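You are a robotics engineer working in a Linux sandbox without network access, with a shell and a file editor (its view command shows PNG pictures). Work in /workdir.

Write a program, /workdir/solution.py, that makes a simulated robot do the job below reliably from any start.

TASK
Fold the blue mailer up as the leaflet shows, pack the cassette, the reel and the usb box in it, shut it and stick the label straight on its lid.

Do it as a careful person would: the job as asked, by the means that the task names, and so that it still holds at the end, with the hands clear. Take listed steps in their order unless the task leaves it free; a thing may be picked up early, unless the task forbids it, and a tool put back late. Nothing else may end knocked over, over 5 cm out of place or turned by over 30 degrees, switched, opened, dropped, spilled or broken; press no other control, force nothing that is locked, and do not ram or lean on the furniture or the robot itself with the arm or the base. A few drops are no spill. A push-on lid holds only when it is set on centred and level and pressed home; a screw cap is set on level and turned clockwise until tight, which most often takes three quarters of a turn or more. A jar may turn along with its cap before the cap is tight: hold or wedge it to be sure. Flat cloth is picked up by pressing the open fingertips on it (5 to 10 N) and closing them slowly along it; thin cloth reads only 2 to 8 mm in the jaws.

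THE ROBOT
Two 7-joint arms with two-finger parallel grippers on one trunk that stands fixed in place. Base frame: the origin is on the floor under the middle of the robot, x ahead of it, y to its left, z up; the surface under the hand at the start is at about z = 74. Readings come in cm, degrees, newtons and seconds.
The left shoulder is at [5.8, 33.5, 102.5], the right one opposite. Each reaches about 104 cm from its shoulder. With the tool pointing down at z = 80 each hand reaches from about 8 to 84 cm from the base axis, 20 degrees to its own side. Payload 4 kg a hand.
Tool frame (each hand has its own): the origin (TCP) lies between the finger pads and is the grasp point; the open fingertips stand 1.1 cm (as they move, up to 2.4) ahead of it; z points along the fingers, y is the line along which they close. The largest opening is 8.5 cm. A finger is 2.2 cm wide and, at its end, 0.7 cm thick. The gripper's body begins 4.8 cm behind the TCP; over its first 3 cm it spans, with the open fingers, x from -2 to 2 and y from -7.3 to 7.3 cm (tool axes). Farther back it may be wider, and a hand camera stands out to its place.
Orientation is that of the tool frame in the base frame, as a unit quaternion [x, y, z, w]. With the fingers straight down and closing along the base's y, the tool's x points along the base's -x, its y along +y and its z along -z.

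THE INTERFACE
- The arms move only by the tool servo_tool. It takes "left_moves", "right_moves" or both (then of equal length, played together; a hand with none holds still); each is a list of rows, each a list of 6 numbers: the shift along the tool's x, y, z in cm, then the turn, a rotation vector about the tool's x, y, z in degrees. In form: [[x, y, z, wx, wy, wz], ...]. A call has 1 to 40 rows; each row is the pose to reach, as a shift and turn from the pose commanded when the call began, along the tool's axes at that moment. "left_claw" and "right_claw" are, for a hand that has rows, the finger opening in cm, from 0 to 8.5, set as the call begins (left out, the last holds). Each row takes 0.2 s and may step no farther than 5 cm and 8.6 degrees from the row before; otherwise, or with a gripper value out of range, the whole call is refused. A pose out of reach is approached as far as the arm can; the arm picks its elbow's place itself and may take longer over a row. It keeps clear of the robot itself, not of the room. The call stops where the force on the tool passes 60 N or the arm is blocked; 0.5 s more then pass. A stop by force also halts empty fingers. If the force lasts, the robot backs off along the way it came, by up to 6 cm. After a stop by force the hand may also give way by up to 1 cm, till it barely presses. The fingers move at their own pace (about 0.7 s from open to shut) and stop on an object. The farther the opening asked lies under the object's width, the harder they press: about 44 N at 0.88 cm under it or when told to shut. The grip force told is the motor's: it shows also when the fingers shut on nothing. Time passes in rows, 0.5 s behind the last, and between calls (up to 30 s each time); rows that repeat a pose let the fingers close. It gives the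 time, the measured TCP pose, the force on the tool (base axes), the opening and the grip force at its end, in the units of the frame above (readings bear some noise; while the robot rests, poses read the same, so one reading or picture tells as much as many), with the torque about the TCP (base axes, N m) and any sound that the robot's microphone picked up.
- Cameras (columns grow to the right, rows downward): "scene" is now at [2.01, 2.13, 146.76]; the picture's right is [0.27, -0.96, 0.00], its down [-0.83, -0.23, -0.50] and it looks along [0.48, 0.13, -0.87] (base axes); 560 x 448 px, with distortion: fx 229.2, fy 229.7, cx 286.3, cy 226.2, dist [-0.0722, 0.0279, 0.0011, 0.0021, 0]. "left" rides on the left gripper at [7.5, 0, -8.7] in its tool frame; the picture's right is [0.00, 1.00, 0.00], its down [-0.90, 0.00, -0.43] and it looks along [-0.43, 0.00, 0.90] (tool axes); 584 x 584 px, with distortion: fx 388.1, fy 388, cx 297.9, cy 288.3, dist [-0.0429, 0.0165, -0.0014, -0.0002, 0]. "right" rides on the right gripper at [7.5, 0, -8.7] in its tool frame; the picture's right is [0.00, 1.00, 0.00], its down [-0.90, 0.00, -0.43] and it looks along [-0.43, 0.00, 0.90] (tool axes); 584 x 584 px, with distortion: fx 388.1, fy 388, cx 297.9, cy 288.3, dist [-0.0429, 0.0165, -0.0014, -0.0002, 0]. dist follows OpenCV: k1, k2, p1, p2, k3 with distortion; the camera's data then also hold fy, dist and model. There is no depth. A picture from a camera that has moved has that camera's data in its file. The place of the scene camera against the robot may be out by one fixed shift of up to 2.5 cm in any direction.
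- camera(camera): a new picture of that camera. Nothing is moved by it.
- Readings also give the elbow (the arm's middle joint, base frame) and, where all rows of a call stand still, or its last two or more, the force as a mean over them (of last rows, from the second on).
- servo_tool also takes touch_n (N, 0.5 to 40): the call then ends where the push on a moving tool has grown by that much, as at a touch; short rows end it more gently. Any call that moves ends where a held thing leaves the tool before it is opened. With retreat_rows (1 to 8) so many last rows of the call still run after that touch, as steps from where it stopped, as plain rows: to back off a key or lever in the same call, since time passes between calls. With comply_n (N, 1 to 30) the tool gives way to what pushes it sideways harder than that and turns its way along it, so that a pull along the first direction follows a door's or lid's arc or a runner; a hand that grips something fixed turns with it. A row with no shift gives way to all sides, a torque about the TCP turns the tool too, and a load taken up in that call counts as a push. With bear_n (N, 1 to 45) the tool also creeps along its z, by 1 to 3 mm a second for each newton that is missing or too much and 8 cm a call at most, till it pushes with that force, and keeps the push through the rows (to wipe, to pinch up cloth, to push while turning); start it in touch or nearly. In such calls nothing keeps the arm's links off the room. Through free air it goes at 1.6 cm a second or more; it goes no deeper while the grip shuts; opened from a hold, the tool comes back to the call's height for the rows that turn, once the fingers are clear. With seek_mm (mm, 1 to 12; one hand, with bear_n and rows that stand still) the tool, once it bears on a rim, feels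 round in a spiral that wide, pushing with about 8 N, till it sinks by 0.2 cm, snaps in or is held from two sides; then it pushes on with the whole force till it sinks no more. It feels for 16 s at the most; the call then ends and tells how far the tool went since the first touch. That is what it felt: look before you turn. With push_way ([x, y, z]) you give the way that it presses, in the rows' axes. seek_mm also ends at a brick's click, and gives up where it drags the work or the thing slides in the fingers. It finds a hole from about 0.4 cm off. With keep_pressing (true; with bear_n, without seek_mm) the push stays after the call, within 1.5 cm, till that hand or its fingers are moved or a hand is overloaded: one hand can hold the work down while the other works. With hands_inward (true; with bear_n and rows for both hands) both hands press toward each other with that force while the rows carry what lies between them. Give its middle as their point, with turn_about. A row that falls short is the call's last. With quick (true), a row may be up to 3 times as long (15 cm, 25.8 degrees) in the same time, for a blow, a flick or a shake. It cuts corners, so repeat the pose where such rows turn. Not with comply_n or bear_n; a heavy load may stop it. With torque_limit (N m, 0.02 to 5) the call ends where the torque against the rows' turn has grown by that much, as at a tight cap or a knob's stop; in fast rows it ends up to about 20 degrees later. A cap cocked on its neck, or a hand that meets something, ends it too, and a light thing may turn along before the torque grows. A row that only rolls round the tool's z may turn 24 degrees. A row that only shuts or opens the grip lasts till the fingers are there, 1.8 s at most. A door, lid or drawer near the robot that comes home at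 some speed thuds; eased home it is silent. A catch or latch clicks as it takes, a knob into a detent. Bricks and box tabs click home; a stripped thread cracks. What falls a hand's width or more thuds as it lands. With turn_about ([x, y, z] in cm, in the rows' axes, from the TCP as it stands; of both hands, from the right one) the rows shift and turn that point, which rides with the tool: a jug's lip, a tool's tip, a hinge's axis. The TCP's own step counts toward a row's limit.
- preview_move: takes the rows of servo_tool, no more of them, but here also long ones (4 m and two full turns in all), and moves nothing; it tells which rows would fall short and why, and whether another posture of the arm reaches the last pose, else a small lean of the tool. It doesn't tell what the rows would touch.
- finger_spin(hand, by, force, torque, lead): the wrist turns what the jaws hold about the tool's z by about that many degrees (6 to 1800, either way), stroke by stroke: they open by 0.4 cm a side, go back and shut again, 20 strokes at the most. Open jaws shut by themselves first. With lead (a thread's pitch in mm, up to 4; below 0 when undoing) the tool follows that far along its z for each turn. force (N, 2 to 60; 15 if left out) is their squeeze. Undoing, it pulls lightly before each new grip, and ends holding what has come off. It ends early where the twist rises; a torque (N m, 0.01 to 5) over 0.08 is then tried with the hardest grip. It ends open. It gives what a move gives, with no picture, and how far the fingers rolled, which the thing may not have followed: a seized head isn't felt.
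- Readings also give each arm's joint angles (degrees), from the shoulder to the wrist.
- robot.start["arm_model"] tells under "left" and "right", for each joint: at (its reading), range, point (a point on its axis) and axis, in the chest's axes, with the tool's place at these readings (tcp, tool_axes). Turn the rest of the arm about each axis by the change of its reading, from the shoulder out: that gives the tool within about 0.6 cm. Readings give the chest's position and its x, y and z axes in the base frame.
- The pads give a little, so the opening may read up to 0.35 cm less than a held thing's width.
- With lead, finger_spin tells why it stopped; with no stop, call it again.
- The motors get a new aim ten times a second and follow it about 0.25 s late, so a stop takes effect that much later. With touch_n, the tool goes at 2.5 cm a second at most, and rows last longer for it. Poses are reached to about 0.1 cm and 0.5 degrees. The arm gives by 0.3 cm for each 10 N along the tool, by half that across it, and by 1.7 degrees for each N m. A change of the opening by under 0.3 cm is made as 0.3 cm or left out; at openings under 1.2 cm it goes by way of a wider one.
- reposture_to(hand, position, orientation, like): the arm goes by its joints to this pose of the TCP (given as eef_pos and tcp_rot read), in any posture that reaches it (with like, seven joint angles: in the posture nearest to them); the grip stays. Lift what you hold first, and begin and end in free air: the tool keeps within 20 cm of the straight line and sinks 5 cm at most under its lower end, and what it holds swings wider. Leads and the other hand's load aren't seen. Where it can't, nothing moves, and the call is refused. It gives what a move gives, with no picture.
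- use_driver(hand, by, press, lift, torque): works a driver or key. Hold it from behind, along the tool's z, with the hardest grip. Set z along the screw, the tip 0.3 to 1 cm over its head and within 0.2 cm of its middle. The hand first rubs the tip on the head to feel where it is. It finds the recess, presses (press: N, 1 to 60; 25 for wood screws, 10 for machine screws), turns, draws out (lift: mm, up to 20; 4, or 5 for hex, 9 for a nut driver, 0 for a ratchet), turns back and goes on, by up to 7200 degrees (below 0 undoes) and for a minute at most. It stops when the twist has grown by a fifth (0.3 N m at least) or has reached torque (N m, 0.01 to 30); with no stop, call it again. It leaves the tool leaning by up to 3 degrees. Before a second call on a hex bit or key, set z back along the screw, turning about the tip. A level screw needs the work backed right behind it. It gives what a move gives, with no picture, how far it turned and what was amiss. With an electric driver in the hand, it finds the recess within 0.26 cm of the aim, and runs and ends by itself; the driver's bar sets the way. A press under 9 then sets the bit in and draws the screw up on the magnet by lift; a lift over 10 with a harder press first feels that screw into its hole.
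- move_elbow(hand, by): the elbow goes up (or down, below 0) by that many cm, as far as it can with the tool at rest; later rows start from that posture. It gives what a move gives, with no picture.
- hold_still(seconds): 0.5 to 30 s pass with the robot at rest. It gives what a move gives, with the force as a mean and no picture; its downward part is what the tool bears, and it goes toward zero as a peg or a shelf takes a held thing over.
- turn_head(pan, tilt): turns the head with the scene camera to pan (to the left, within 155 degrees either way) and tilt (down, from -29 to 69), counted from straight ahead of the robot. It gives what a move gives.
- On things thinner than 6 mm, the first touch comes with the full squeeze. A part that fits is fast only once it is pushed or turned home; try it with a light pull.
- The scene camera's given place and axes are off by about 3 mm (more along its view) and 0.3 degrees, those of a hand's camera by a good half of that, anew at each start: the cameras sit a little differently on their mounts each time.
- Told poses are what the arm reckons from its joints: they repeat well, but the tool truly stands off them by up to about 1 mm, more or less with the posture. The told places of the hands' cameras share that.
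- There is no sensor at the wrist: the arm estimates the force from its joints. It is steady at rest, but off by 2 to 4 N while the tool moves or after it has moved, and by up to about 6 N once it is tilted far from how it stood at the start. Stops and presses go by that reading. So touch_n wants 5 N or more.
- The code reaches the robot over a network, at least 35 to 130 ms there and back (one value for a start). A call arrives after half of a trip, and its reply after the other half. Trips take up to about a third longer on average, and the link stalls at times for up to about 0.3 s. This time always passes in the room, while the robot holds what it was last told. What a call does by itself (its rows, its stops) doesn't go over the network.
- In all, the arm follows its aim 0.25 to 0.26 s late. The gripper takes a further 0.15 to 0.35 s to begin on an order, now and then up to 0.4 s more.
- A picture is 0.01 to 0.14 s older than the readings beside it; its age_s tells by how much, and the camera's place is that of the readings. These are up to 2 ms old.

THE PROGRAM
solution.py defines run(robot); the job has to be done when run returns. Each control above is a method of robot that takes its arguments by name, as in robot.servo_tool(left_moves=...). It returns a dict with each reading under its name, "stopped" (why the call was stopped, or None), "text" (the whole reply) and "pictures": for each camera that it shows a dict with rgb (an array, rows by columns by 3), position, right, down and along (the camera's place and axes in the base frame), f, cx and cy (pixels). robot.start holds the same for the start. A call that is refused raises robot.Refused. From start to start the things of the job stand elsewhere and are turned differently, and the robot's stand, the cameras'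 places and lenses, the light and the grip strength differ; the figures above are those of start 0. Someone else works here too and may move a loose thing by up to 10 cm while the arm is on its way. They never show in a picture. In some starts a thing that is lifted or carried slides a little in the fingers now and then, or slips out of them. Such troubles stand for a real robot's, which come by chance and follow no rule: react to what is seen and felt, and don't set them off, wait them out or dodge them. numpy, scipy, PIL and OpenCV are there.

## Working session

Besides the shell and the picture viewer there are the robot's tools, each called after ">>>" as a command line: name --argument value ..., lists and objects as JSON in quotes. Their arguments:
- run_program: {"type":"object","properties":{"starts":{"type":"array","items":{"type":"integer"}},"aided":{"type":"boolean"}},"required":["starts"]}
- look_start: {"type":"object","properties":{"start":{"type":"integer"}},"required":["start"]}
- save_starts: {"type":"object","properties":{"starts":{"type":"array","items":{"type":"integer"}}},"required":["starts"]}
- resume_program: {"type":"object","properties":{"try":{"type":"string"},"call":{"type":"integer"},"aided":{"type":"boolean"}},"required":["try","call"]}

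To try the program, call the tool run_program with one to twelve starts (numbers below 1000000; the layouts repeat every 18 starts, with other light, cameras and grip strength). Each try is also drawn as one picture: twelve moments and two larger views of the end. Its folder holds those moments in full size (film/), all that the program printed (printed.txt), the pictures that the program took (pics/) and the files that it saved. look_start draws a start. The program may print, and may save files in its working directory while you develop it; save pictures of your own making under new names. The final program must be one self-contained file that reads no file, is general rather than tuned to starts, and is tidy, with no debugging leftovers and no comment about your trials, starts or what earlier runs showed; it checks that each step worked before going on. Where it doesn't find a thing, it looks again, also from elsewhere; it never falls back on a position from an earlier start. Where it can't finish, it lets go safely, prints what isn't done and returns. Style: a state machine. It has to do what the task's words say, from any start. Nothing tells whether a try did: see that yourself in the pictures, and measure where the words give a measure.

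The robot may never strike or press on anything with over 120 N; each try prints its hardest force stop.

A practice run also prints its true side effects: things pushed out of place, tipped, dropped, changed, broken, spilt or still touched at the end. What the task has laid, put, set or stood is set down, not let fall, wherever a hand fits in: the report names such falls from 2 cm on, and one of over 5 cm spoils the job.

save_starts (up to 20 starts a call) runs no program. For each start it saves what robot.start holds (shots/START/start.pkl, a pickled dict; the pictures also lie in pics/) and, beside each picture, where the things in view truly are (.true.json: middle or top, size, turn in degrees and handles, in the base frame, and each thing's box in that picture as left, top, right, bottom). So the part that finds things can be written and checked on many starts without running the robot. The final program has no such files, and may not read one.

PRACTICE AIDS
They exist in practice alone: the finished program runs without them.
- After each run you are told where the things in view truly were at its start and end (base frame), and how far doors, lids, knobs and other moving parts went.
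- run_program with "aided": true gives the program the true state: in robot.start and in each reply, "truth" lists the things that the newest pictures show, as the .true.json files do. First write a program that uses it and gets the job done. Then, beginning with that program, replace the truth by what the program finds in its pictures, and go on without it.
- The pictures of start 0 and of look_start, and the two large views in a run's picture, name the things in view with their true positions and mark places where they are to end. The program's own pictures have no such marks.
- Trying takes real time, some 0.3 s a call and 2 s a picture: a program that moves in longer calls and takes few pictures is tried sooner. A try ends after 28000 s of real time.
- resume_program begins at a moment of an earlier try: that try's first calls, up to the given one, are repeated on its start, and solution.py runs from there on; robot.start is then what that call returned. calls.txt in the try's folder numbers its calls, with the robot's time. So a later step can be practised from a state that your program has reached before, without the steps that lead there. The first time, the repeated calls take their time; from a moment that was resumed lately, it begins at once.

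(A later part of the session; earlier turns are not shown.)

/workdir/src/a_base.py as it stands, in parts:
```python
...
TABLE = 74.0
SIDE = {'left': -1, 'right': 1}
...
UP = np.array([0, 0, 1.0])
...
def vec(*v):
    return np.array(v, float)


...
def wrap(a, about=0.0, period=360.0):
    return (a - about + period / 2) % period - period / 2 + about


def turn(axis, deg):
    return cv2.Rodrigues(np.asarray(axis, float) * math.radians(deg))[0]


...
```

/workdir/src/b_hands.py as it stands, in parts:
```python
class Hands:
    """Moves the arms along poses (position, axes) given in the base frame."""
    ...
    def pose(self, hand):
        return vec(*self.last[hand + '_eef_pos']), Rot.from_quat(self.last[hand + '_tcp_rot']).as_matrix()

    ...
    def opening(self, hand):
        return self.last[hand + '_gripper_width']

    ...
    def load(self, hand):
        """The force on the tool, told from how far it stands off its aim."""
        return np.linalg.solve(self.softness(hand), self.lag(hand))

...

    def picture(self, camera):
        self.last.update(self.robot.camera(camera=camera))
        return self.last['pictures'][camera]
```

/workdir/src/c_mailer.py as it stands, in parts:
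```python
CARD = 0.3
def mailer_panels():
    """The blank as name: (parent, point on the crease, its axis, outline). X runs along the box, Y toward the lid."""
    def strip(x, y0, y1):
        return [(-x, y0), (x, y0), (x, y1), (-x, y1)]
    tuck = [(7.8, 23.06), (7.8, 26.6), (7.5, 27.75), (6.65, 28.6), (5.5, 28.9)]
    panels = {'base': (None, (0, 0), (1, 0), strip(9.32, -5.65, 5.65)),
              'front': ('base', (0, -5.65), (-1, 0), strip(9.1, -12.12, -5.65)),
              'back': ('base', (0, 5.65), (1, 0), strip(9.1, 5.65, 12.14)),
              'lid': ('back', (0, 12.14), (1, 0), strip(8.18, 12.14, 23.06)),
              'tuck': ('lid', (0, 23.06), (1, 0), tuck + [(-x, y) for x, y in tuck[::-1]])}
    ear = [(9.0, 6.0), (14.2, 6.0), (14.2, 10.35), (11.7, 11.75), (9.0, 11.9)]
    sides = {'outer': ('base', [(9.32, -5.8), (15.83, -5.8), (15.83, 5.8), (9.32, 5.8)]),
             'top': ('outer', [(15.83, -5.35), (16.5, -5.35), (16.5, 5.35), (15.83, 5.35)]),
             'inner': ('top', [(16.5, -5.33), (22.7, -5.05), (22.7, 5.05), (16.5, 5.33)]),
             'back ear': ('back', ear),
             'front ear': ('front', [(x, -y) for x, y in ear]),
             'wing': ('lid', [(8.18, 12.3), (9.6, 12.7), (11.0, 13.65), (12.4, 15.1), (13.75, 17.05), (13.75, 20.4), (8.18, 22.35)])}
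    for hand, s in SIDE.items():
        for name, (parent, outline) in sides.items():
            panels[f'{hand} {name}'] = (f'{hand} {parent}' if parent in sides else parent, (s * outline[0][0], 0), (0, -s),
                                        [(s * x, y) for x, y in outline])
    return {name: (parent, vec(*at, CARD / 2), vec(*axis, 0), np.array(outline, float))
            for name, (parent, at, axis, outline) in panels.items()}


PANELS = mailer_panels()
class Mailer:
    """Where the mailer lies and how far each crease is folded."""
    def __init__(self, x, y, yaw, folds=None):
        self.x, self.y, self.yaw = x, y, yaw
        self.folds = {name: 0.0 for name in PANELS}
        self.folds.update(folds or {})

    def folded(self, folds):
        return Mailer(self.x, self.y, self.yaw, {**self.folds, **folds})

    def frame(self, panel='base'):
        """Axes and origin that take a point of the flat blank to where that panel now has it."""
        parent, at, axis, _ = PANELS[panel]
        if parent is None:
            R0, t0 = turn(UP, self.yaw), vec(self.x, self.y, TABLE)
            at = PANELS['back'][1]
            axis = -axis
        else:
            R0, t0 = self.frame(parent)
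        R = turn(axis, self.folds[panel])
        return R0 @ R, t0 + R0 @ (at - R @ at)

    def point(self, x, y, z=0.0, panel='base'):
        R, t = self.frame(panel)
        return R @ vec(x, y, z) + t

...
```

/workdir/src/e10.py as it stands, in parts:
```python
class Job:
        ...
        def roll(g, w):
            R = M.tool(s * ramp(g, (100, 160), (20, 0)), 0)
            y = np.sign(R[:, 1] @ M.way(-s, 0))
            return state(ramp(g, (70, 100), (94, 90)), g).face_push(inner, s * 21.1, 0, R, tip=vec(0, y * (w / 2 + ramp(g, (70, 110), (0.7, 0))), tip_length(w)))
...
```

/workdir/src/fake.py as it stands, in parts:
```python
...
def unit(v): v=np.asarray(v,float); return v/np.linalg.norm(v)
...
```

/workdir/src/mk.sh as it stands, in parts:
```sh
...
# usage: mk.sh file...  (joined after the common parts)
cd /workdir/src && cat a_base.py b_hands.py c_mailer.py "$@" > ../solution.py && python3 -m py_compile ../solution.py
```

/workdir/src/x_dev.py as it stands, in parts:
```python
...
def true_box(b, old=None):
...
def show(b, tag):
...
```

View /workdir/pics/s.png

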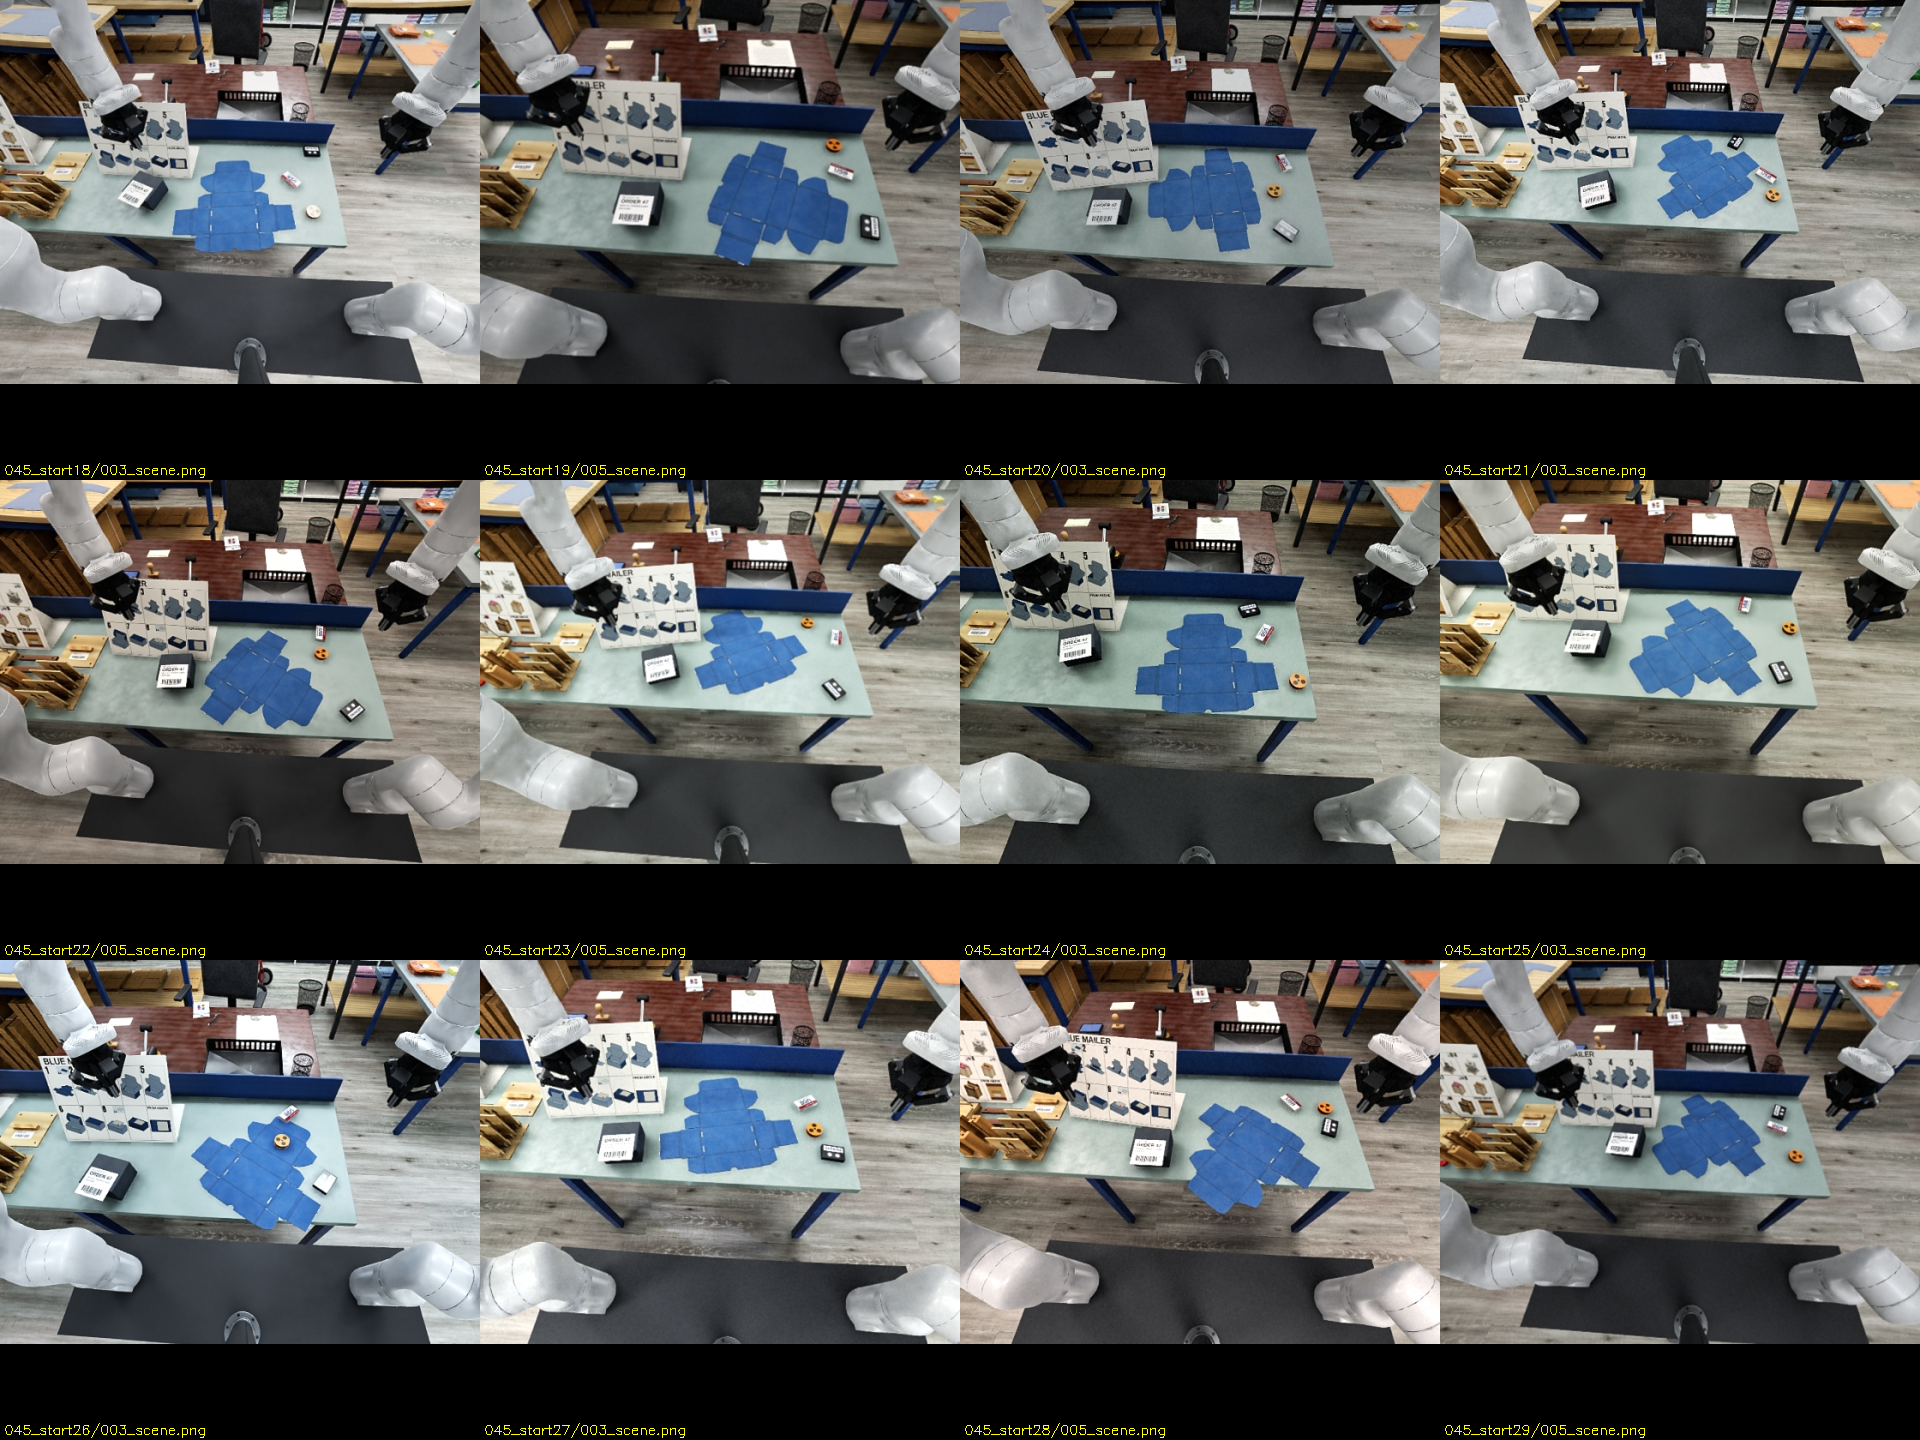

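View /workdir/pics/s2.png

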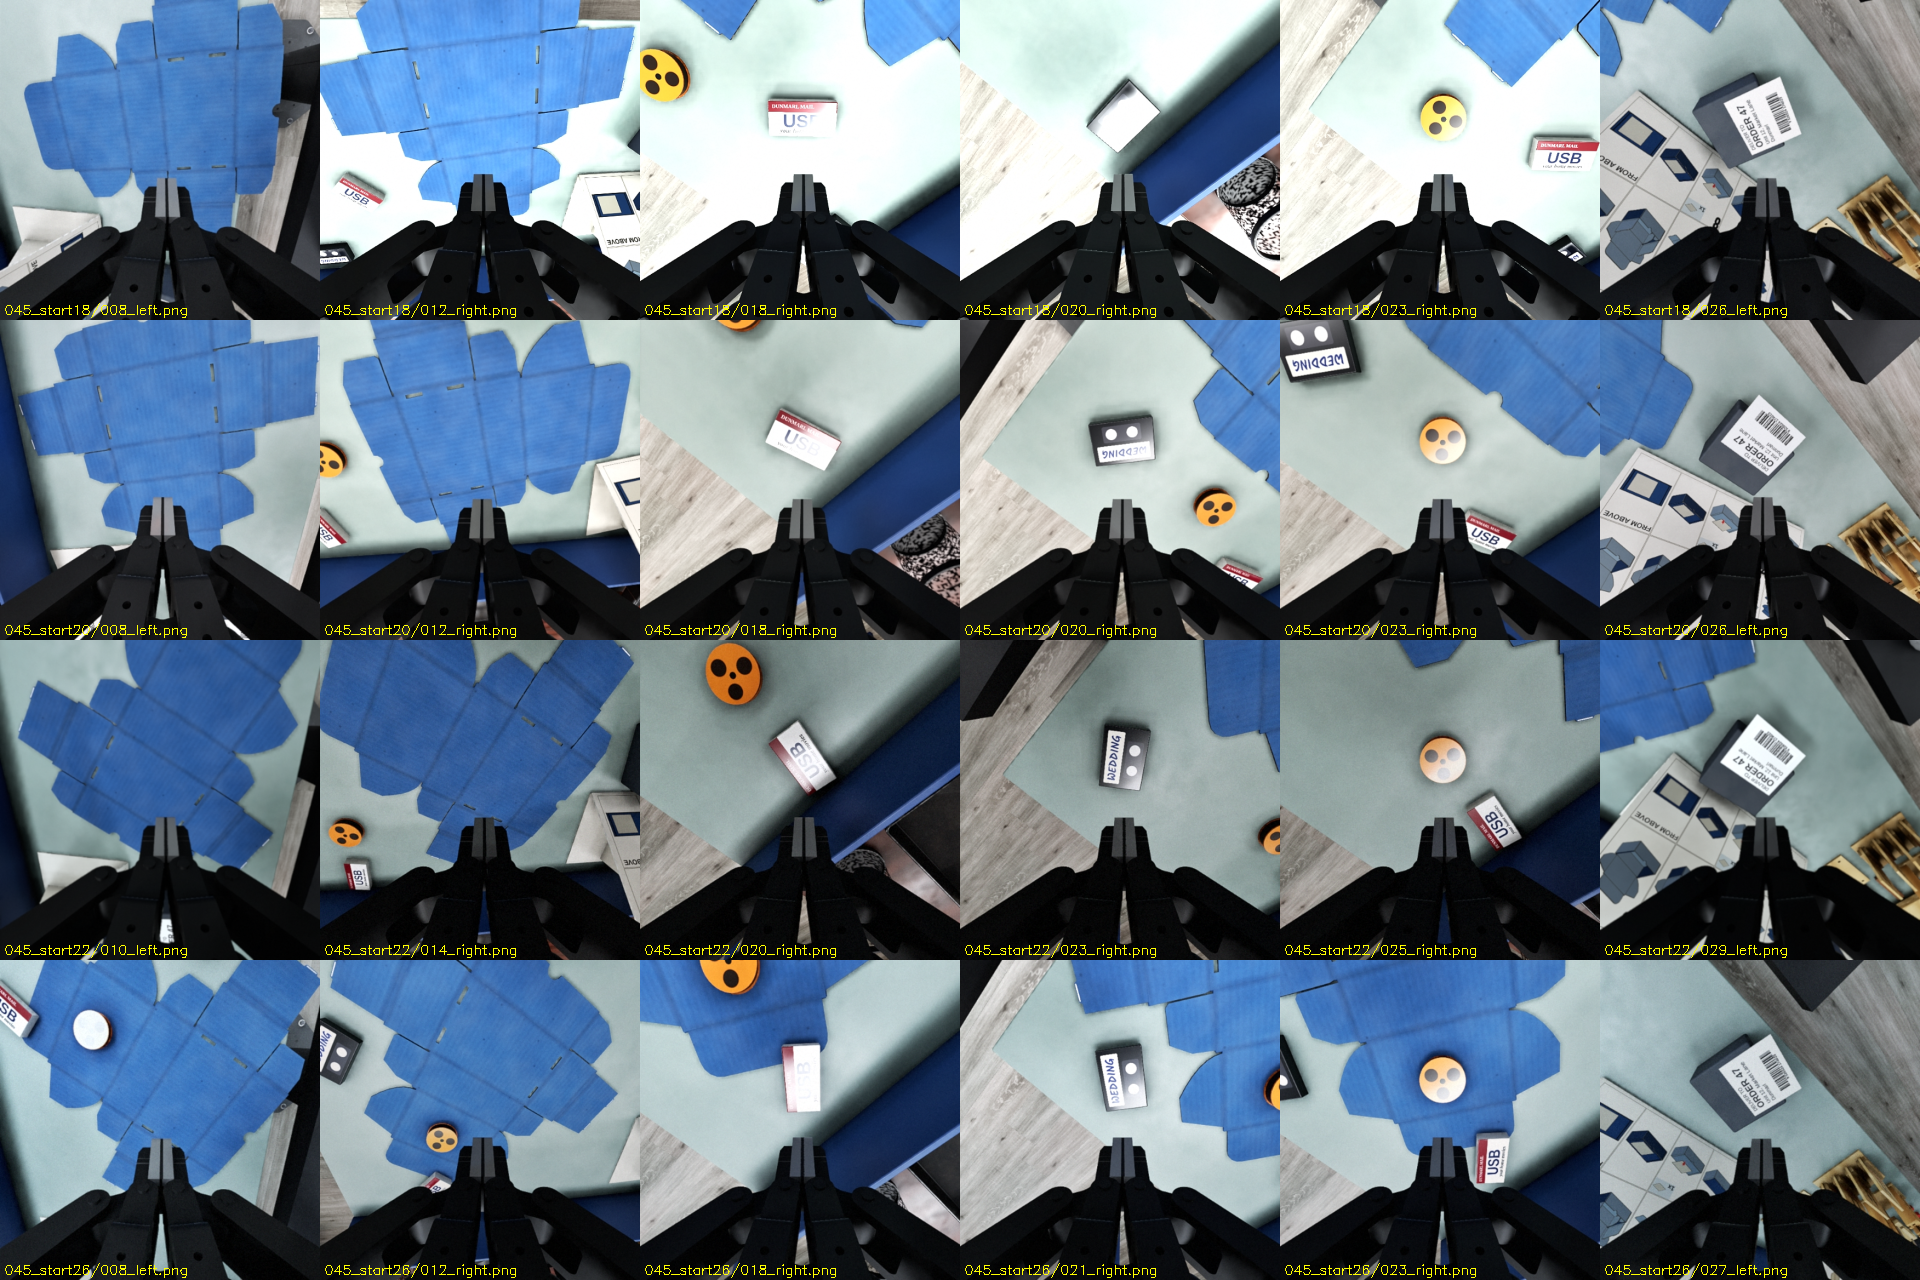

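```bash
cd /workdir/src; cat > d_sight.py <<'E'


class View:
    """One picture, with its camera and the balls that stand for the arms at that moment."""

    def __init__(self, camera, picture, balls, trims):
        self.camera, self.balls, self.trims = camera, balls, trims
        self.rgb = cv2.GaussianBlur(picture['rgb'].astype(np.float32), (0, 0), 0.6)
        red, blue = self.rgb[..., 0], self.rgb[..., 2]
        self.blue = np.clip(((blue - red) / (blue + red + 25) - 0.15) / 0.2, 0, 1)
        self.told = vec(*picture['position'])
        self.axes = np.array([picture['right'], picture['down'], picture['along']], float).T
        self.focal = vec(picture['f'], picture.get('fy', picture['f']))
        self.middle = vec(picture['cx'], picture['cy'])
        self.dist = picture.get('dist', [0] * 5)

    @property
    def eye(self):
        return self.told + self.axes @ self.trims[self.camera][:3]

    def rays(self, points):
        d = (points - self.eye) @ (self.axes @ turn(self.trims[self.camera][3:6], 1))
        return np.clip(d[..., :2] / np.maximum(d[..., 2:], 0.1), -2, 2)

    def pixels(self, points):
        x, y = np.moveaxis(self.rays(points), -1, 0)
        k1, k2, p1, p2, k3 = self.dist
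        r = x * x + y * y
        k = 1 + r * (k1 + r * (k2 + r * k3))
        bent = np.stack([x * k + 2 * p1 * x * y + p2 * (r + 2 * x * x), y * k + p1 * (r + 2 * y * y) + 2 * p2 * x * y], -1)
        return bent * self.focal + self.middle

    def shows(self, points):
        """Which points lie in the picture with no part of the robot before them."""
        uv = self.pixels(points)
        inside = ((uv > 5) & (uv < vec(*self.blue.shape[::-1]) - 6)).all(-1)
        if self.camera != 'scene':
            inside &= self.rays(points)[..., 1] < 0.06
        d, c = points - self.eye, self.balls[:, :3] - self.eye
        length = np.linalg.norm(d, axis=-1, keepdims=True)
        along = d / length @ c.T
        nearest = np.clip(along, 0, length)
        return inside & ((c * c).sum(1) - 2 * along * nearest + nearest ** 2 > self.balls[:, 3] ** 2).all(-1)

    def plan(self, image, grid):
        """The image as it falls on these points."""
        return sample(image, self.pixels(grid))


def sample(image, uv):
    flat = uv.reshape(-1, uv.shape[-2], 2).astype(np.float32)
    parts = [cv2.remap(image, flat[k:k + 30000], None, cv2.INTER_LINEAR) for k in range(0, len(flat), 30000)]
    return np.concatenate(parts).reshape(uv.shape[:-1] + image.shape[2:])


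def along_outline(outline, spacing):
    """Evenly spread points of a convex outline and the outward normals there."""
    points, normals = [], []
    for a, b in zip(outline, np.roll(outline, -1, 0)):
        n = max(1, round(np.linalg.norm(b - a) / spacing))
        normal = unit((b[1] - a[1], a[0] - b[0]))
        points += [a + (b - a) * (k + 0.5) / n for k in range(n)]
        normals += [normal * np.sign(normal @ (a - outline.mean(0)))] * n
    return np.array(points), np.array(normals)


def depth_in(outline, points):
    """How far points lie inside a convex outline (below 0: outside)."""
    at, normals = along_outline(outline, 1e3)
    return ((at * normals).sum(1) - points[..., :2] @ normals.T).min(-1)


def mailer_edges():
    """Points along all the panels' borders: panel, place, outward normal, and the crease they lie on ('' for none)."""
    rows = []
    for k, (name, (_, _, _, outline)) in enumerate(PANELS.items()):
        for p, n in zip(*along_outline(outline, 0.8)):
            crease = ''
            for part, (parent, _, _, shape) in PANELS.items():
                if (parent == name or part == PANELS[name][0]) and depth_in(shape, p + 0.15 * n) > 0:
                    crease = part if parent == name else name
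            rows.append((k, (*p, 0), (*n, 0), crease))
    return tuple(map(np.array, zip(*rows)))


EDGE_PANEL, EDGE_AT, EDGE_OUT, EDGE_CREASE = mailer_edges()


def covered(frames, eye, points, slack):
    """Whether a panel lies on the way from the eye to each point, at least this far before it."""
    hit = np.zeros(len(points), bool)
    length = np.linalg.norm(points - eye, axis=1)
    for (R, t), (_, _, _, outline) in zip(zip(*frames), PANELS.values()):
        a, d = (eye - t) @ R, (points - eye) @ R
        k = (CARD / 2 - a[2]) / np.where(abs(d[:, 2]) < 1e-6, 1e-6, d[:, 2])
        hit |= (k > 0) & ((1 - k) * length > slack) & (depth_in(outline, a + k[:, None] * d) > -0.12)
    return hit


class Contour:
    """The edges of the mailer that a view should show."""

    def __init__(self, mailer, view):
        self.view = view
        frames = mailer.frames()
        R = frames[0][EDGE_PANEL]
        turned = lambda v: np.einsum('nij,nj->ni', R, v)
        middle = turned(EDGE_AT + (0, 0, CARD / 2)) + frames[1][EDGE_PANEL]
        sight = middle - view.eye
        reach = np.linalg.norm(sight, axis=1)
        tangent = turned(np.cross(UP, EDGE_OUT))
        across = np.cross(tangent, sight / reach[:, None])
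        size = np.linalg.norm(across, axis=1)
        across *= (np.sign((across * turned(EDGE_OUT)).sum(1)) / np.maximum(size, 1e-6))[:, None]
        face = CARD / 2 * (1 + np.sign((across * R[:, :, 2]).sum(1)))
        points = middle + (face - CARD / 2)[:, None] * R[:, :, 2]
        bent = np.array([not c or abs(mailer.folds[c]) > 35 for c in EDGE_CREASE])
        rim = ~covered(frames, view.eye, points + 0.45 * across, -1e3)
        keep = (size > 0.25) & (bent | rim) & view.shows(points) & ~covered(frames, view.eye, points + 0.15 * across, 0.7)
        self.panel, self.local = EDGE_PANEL[keep], (EDGE_AT + face[:, None] * UP)[keep]
        self.points, self.across, self.rim, self.size = points[keep], across[keep], rim[keep], size[keep]
        self.uv = view.pixels(self.points)
        step = (view.pixels(self.points + 0.1 * self.across) - self.uv) * 10
        line = view.pixels(self.points + 0.1 * tangent[keep]) - self.uv
        normal = line[:, ::-1] * (1, -1) / np.linalg.norm(line, axis=1, keepdims=True)
        scale = (step * normal).sum(1)
        self.normal, self.scale = normal * np.sign(scale)[:, None], abs(scale)

    def shifts(self, mailer):
        """How far, in cm across the line of sight, each edge point would move with the mailer standing so."""
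        R, t = mailer.frames()
        uv = self.view.pixels(np.einsum('nij,nj->ni', R[self.panel], self.local) + t[self.panel])
        return ((uv - self.uv) * self.normal).sum(1) / self.scale + self.view.trims[self.view.camera][6]

    def measure(self, reach):
        """Where the picture has each edge, in cm outward, and how much that counts."""
        pitch = 0.12 if self.view.camera == 'scene' else 0.05
        n, side = round(reach / pitch), 5
        s = np.arange(-n - side, n + side + 1) * pitch
        uv = self.uv[:, None] + s[:, None] * (self.normal * self.scale[:, None])[:, None]
        rgb, blue = sample(self.view.rgb, uv), sample(self.view.blue, uv)
        at = lambda a, k: a[:, side + k:a.shape[1] - side + k]
        slope = np.linalg.norm(rgb[:, 3:] - rgb[:, :-3], axis=2)
        before, here, after = (slope[:, side - 2 + k:side - 1 + k + 2 * n] + slope[:, side - 1 + k:side + k + 2 * n] for k in (-1, 0, 1))
        contrast = np.linalg.norm(at(rgb, 3) - at(rgb, -3), axis=2) / (np.maximum(at(rgb, 3), at(rgb, -3)).max(2) + 30)
        inner = np.maximum(at(blue, -side), at(blue, -3))
        worth = np.where(self.rim[:, None], 1 - at(blue, side), 0.4) * inner * np.clip(contrast / 0.3, 0, 1) ** 2
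        worth *= (here >= before) & (here > after)
        places = s[side:-side] + pitch * np.clip((after - before) / (4 * here - 2 * before - 2 * after + 1e-6), -0.5, 0.5)
        best = (worth * np.exp(-0.5 * (places / (0.6 * reach)) ** 2)).argmax(1)
        rows = np.arange(len(best))
        return places[rows, best], worth[rows, best] * self.size


def fit_mailer(views, mailer, loose, spread=(1.0, 1.0, 3.0), calibrate=False):
    """Fits the mailer's place and the folds named in loose (name: spread) to the edges in the views.

    With calibrate, the cameras' trims are fitted too. Returns the mailer and the share of its outline that was found."""
    trims = views[0].trims
    cameras = sorted({v.camera for v in views}) if calibrate else []
    first = np.concatenate([(mailer.x, mailer.y, mailer.yaw), [mailer.folds[n] for n in loose], np.zeros(7 * len(cameras))])
    sigma = np.concatenate([spread, list(loose.values()), *[TRIM_SPREAD[c] for c in cameras]])
    x = np.concatenate([first[:3 + len(loose)], *[trims[c] for c in cameras]])

    def state(x):
        trims.update(zip(cameras, x[3 + len(loose):].reshape(-1, 7)))
        return Mailer(*x[:3], {**mailer.folds, **dict(zip(loose, x[3:]))})
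    for reach in (1.6, 1.2, 0.8, 0.6, 0.45, 0.35):
        contours = [Contour(state(x), v) for v in views]
        found, worth = map(np.concatenate, zip(*[c.measure(reach) for c in contours]))
        rim = np.concatenate([c.rim for c in contours])
        noise = np.concatenate([np.full(len(c.rim), 0.5 if c.view.camera == 'scene' else 0.3) for c in contours])
        shifts = lambda m: np.concatenate([c.shifts(m) for c in contours])
        now = shifts(state(x))
        J = np.array([(shifts(state(x + 0.01 * e)) - now) / 0.01 for e in np.eye(len(x))]).T
        dx = np.zeros(len(x))
        for _ in range(5):
            miss = found - now - J @ dx
            w = worth * (rim | (reach < 1)) / noise ** 2 / (1 + (miss / (0.35 * reach)) ** 2)
            dx = np.linalg.solve(J.T * w @ J + np.diag(sigma ** -2.0), J.T @ (w * (found - now)) + (first - x) / sigma ** 2)
        x = x + dx
    return state(x), float(np.mean(((worth > 0.15) & (abs(miss) < 0.25))[rim])) if rim.any() else 0.0


def search_mailer(view, mailer, xs, ys, yaws, margin):
    """The place among these at which the mailer's outline best parts blue from not blue."""
    best = -np.inf, mailer
    shifts = np.stack(np.meshgrid(xs - mailer.x, ys - mailer.y, [0.0], indexing='ij'), -1).reshape(-1, 1, 3)
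    for yaw in yaws:
        c = Contour(Mailer(mailer.x, mailer.y, yaw, mailer.folds), view)
        some = np.flatnonzero(c.rim)[::2]
        if len(some) > 10:
            inner, outer = (view.plan(view.blue, c.points[some] + k * c.across[some] + shifts) for k in (-margin, margin))
            score = (inner - outer).mean(1)
            if score.max() > best[0]:
                dx, dy, _ = shifts[score.argmax(), 0]
                best = score.max(), Mailer(mailer.x + dx, mailer.y + dy, yaw, mailer.folds)
    return best[1]


TRIM_SPREAD = {'scene': (1.5, 1.5, 1.5, 0.3, 0.3, 0.3, 0.1), **{h: (0.17, 0.17, 0.25, 0.17, 0.17, 0.17, 0.03) for h in SIDE}}
E
python3 - <<'E'
s=open('c_mailer.py').read()
a=s.index("    def frame(self, panel='base'):"); b=s.index("    def point(self")
s=s[:a]+'''    def frames(self):
        """For each panel, the axes and origin that take a point of the flat blank to where the panel now has it."""
        if self.known is None:
            done = {None: (turn(UP, self.yaw), vec(self.x, self.y, TABLE))}
            for name, (parent, at, axis, _) in PANELS.items():
                (R0, t0), R = done[parent], turn(axis, self.folds[name])
                done[name] = R0 @ R, t0 + R0 @ (at - R @ at)
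            self.known = tuple(map(np.array, zip(*list(done.values())[1:])))
        return self.known

    def frame(self, panel='base'):
        return tuple(part[list(PANELS).index(panel)] for part in self.frames())

'''+s[b:]
s=s.replace("'base': (None, (0, 0), (1, 0),","'base': (None, (0, 5.65), (-1, 0),").replace("        self.folds.update(folds or {})\n","        self.folds.update(folds or {})\n        self.known = None\n")
open('c_mailer.py','w').write(s)
s=open('b_hands.py').read()
s=s.replace('''    def picture(self, camera):''','''    def balls(self, hand):
        """Balls (x, y, z, radius) that cover the gripper and the arm."""
        (p, R), w = self.pose(hand), self.opening(hand) / 2
        shape = [(0, s * y, z, r) for s in (-1, 1) for y, z, r in ((w + 0.4, 1.4, 1.5), (w + 0.5, -0.3, 1.6), (w + 1.3, -2.4, 2.2), (w / 2 + 2.8, -4.6, 2.6), (4.4, -7, 3))]
        shape += [(8.3, 0, -9.7, 2.8), (5, 2, -15, 4), (5, -2, -15, 4)] + [(0, 0, z, 4.8) for z in range(-9, -30, -4)]
        shape, elbow = np.array(shape), vec(*self.last[hand + '_elbow'])
        arm = np.linspace(p - 31 * R[:, 2], elbow, 9)
        return np.vstack([np.c_[shape[:, :3] @ R.T + p, shape[:, 3]], np.c_[arm, np.full(9, 7.0)]])

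    def picture(self, camera):''')
open('b_hands.py','w').write(s)
E
cat > ../dev/vlib.py <<'E'
import pickle, glob, time, sys, os
for f in ('a_base','b_hands','c_mailer','d_sight','e_table','x_dev'):
    if os.path.exists(f'/workdir/src/{f}.py'): exec(compile(open(f'/workdir/src/{f}.py').read(), f, 'exec'))
class R_:
    def __init__(s,last): s.start=last
def hands_of(d): return Hands(R_(d['last']))
def view_of(d,trims):
    b=hands_of(d); return View(d['cam'],d['pic'],np.vstack([b.balls(h) for h in SIDE if h!=d['cam']]),trims)
def new_trims(): return {c:np.zeros(7) for c in ('scene','left','right')}
def truth_box(T):
    class B: last={'truth':list(T.values())}
    return true_box(B)
def draw(view,M,zoom=1,reach=0.35):
    im=cv2.resize(view.rgb[...,::-1].astype(np.uint8),None,fx=zoom,fy=zoom,interpolation=cv2.INTER_CUBIC); c=Contour(M,view); f,w=c.measure(reach)
    for uv,r,ww,ff in zip(c.uv,c.rim,w,f):
        col=((0,255,0) if r else (0,255,255)) if ww>0.1 and abs(ff)<0.25 else ((0,0,255) if r else (255,0,255))
        cv2.circle(im,tuple(np.round(((uv+0.5)*zoom-0.5)*8).astype(int)),8,col,-1,cv2.LINE_AA,3)
    return im
E
cat > ../dev/v1.py <<'E'
exec(open('/workdir/dev/vlib.py').read())
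out={}
for f in sorted(glob.glob('/workdir/runs/045_*/data.pkl')):
    D,T,_=pickle.load(open(f,'rb')); trims=new_trims(); V=[view_of(d,trims) for d in D]; t0=time.time()
    M=search_mailer(V[0],Mailer(50,0,0),np.arange(26,76,2.),np.arange(-36,32,2.),range(0,360,8),1.6)
    M=search_mailer(V[0],M,M.x+np.arange(-2,2.1,.5),M.y+np.arange(-2,2.1,.5),M.yaw+np.arange(-6,7,2),0.6)
    t1=time.time()
    M0,q0=fit_mailer(V[:1],M,{})
    H=search_mailer(V[1],M0,M0.x+np.arange(-4,4.1,.5),M0.y+np.arange(-4,4.1,.5),[M0.yaw],0.6)
    H,qh=fit_mailer(V[1:5],H,{})
    trims['scene'][:3]=V[0].axes.T@vec(H.x-M0.x,H.y-M0.y,0)
    M,q=fit_mailer(V[:5],H,{},calibrate=True); M,q=fit_mailer(V[:5],M,{},calibrate=True)
    Tm=truth_box(T); e=lambda M:np.round([M.x-Tm.x,M.y-Tm.y,wrap(M.yaw-Tm.yaw)],2)
    print(f[-11:-9],e(M0),round(q0,2),e(H),round(qh,2),e(M),round(q,2),np.round(V[0].axes@trims['scene'][:3],1),np.round(trims['scene'][3:],2),np.round(trims['left'],2)[[0,1,2,6]],f'{t1-t0:.1f} {time.time()-t1:.1f}')
    out[f]=trims,M.x,M.y,M.yaw
    if '22' in f: cv2.imwrite('/workdir/pics/s.png',np.hstack([draw(V[1],M,1.5),draw(V[3],M,1.5)]))
pickle.dump(out,open('/tmp/cal.pkl','wb'))
E
python3 ../dev/v1.py
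```

```text
18 [-0.05 -0.67 -0.44] 0.52 [-0.14  0.09 -0.3 ] 0.93 [-0.02  0.07 -0.29] 0.99 [ 0.7  1.1 -1.5] [-0.08 -0.03  0.1  -0.  ] [-0.13 -0.05  0.08  0.01] 0.8 0.7
19 [-0.59  1.35 -0.34] 0.86 [-0.1   0.03 -0.01] 0.98 [ 0.02  0.02 -0.08] 0.98 [ 1.  -1.4 -0.8] [ 0.04  0.02 -0.19 -0.01] [-0.07  0.03  0.11  0.01] 0.8 0.7
20 [-0.25 -1.78 -0.45] 0.56 [-0.04  0.01 -0.24] 0.99 [-0.03  0.06 -0.21] 0.99 [ 0.9  1.6 -1.3] [-0.03 -0.06  0.05  0.01] [ 0.   -0.01  0.04  0.  ] 0.9 0.8
21 [ 1.27 -0.46  0.2 ] 0.72 [-0.16  0.06 -0.41] 0.86 [-0.06  0.02 -0.16] 0.98 [-0.5  0.5 -0.8] [-0.12  0.05  0.21 -0.  ] [ 0.04 -0.03  0.27  0.01] 1.1 0.9
22 [1.92 0.43 0.15] 0.69 [-0.02  0.   -0.08] 0.96 [-0.01 -0.05  0.  ] 0.98 [-1.3 -0.3 -1.1] [-0.05 -0.   -0.06 -0.01] [-0.07 -0.01  0.21  0.01] 1.0 0.9
23 [ 0.38 -1.36  0.21] 0.65 [-0.02  0.12 -0.01] 0.76 [-0.03  0.04  0.02] 0.97 [ 0.4  1.2 -1. ] [-0.05 -0.08  0.16 -0.  ] [ 0.2  -0.05  0.19  0.  ] 1.0 1.0
24 [ 1.03  2.39 -0.41] 0.55 [-0.09  0.09 -0.11] 0.77 [-0.09  0.02  0.09] 0.98 [-0.2 -1.9 -1.5] [-0.04  0.13 -0.12  0.01] [-0.03  0.06  0.14  0.02] 1.2 0.7
25 [ 0.93 -0.42 -0.32] 0.95 [0.02 0.08 0.03] 0.96 [-0.02 -0.02 -0.06] 0.99 [-0.5  0.4 -0.4] [-0.06  0.03 -0.18  0.  ] [ 0.06 -0.01 -0.11  0.  ] 0.7 0.8
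26 [1.99 1.28 0.16] 0.89 [-0.18 -0.15  0.07] 0.8 [-0.13 -0.12 -0.03] 0.96 [-1.7 -1.2 -0.6] [-0.09  0.16  0.09 -0.01] [ 0.1  -0.05  0.39  0.02] 0.8 0.8
27 [-0.36 -0.21 -0.23] 0.98 [-0.1  -0.   -0.24] 0.88 [-0.09  0.01 -0.07] 0.98 [ 0.4  0.3 -0.3] [ 0.01  0.03 -0.12 -0.  ] [-0.12  0.07  0.29  0.  ] 0.8 0.8
28 [-0.22  0.13 -0.7 ] 0.51 [0.08 0.05 0.02] 0.84 [ 0.06  0.03 -0.03] 0.99 [ 1.3 -0.7 -1.5] [-0.07  0.   -0.12  0.02] [ 0.12 -0.05  0.15  0.01] 0.9 0.8
29 [ 0.15 -1.45 -0.  ] 0.59 [-0.08 -0.24  0.12] 0.84 [-0.   -0.07  0.12] 0.99 [ 0.8  1.  -1.4] [-0.   -0.03  0.1  -0.  ] [ 0.06 -0.13  0.31  0.  ] 0.8 0.8
```

```bash
cd /workdir/src; cat > e_table.py <<'E'


CELL = 0.5
GRID = np.stack(np.meshgrid(np.arange(12, 102, CELL), np.arange(-68, 60, CELL), [TABLE], indexing='ij'), -1)[:, :, 0]


def disc(radius):
    n = 2 * round(radius / CELL) + 1
    return cv2.getStructuringElement(cv2.MORPH_ELLIPSE, (n, n))


def morph(mask, how, radius):
    return cv2.morphologyEx(mask.astype(np.uint8), how, disc(radius)) > 0


def footprint(mailer, points=GRID):
    """Which points of the table the flat blank covers."""
    R, t = mailer.frame()
    local = (points - t) @ R
    return np.any([depth_in(outline, local) > -0.3 for *_, outline in PANELS.values()], 0)


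class Table:
    """The table's borders, what stands on it, and the places where small things lie."""

    def __init__(self, view, mailer):
        rgb, blue = view.plan(view.rgb, GRID), view.plan(view.blue, GRID) > 0.5
        tone = np.log(rgb + 8)
        hue, light = tone[..., 1:2] - tone[..., ::2], tone[..., 1]
        blank = footprint(mailer)
        around = morph(blank, cv2.MORPH_DILATE, 5) & ~morph(blank, cv2.MORPH_DILATE, 1.5)
        off = np.linalg.norm(hue - np.median(hue[around], 0), axis=2)
        dim = light - np.median(light[around])
        self.off, self.dim, self.rgb = off, dim, rgb
        bare = (off < 0.075) & (dim > -0.9)
        bare = morph(bare, cv2.MORPH_OPEN, 0.5)
        count, part = cv2.connectedComponents((bare | morph(blank, cv2.MORPH_DILATE, 1)).astype(np.uint8))
        top = bare & (part == np.bincount(part[blank]).argmax())
        self.top = top
E
cat > ../dev/v2.py <<'E'
exec(open('/workdir/dev/vlib.py').read())
cal=pickle.load(open('/tmp/cal.pkl','rb')); ims=[]
for f in sorted(cal):
    D,T,_=pickle.load(open(f,'rb')); trims,x,y,yaw=cal[f]; V=view_of(D[0],trims); M=Mailer(x,y,yaw)
    t=Table(V,M); g=lambda a:np.repeat(np.clip(a,0,255)[...,None],3,2)
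    ims.append(np.hstack([a[::-1,::-1] for a in (t.rgb[...,::-1],g(t.off*1500),g(t.top*255))]).astype(np.uint8))
cv2.imwrite('/workdir/pics/s.png',cv2.resize(np.vstack([np.hstack(ims[i:i+2]) for i in range(0,12,2)]),None,fx=1.25,fy=1.25))
E
python3 ../dev/v2.py
```

```text
(no output)
```

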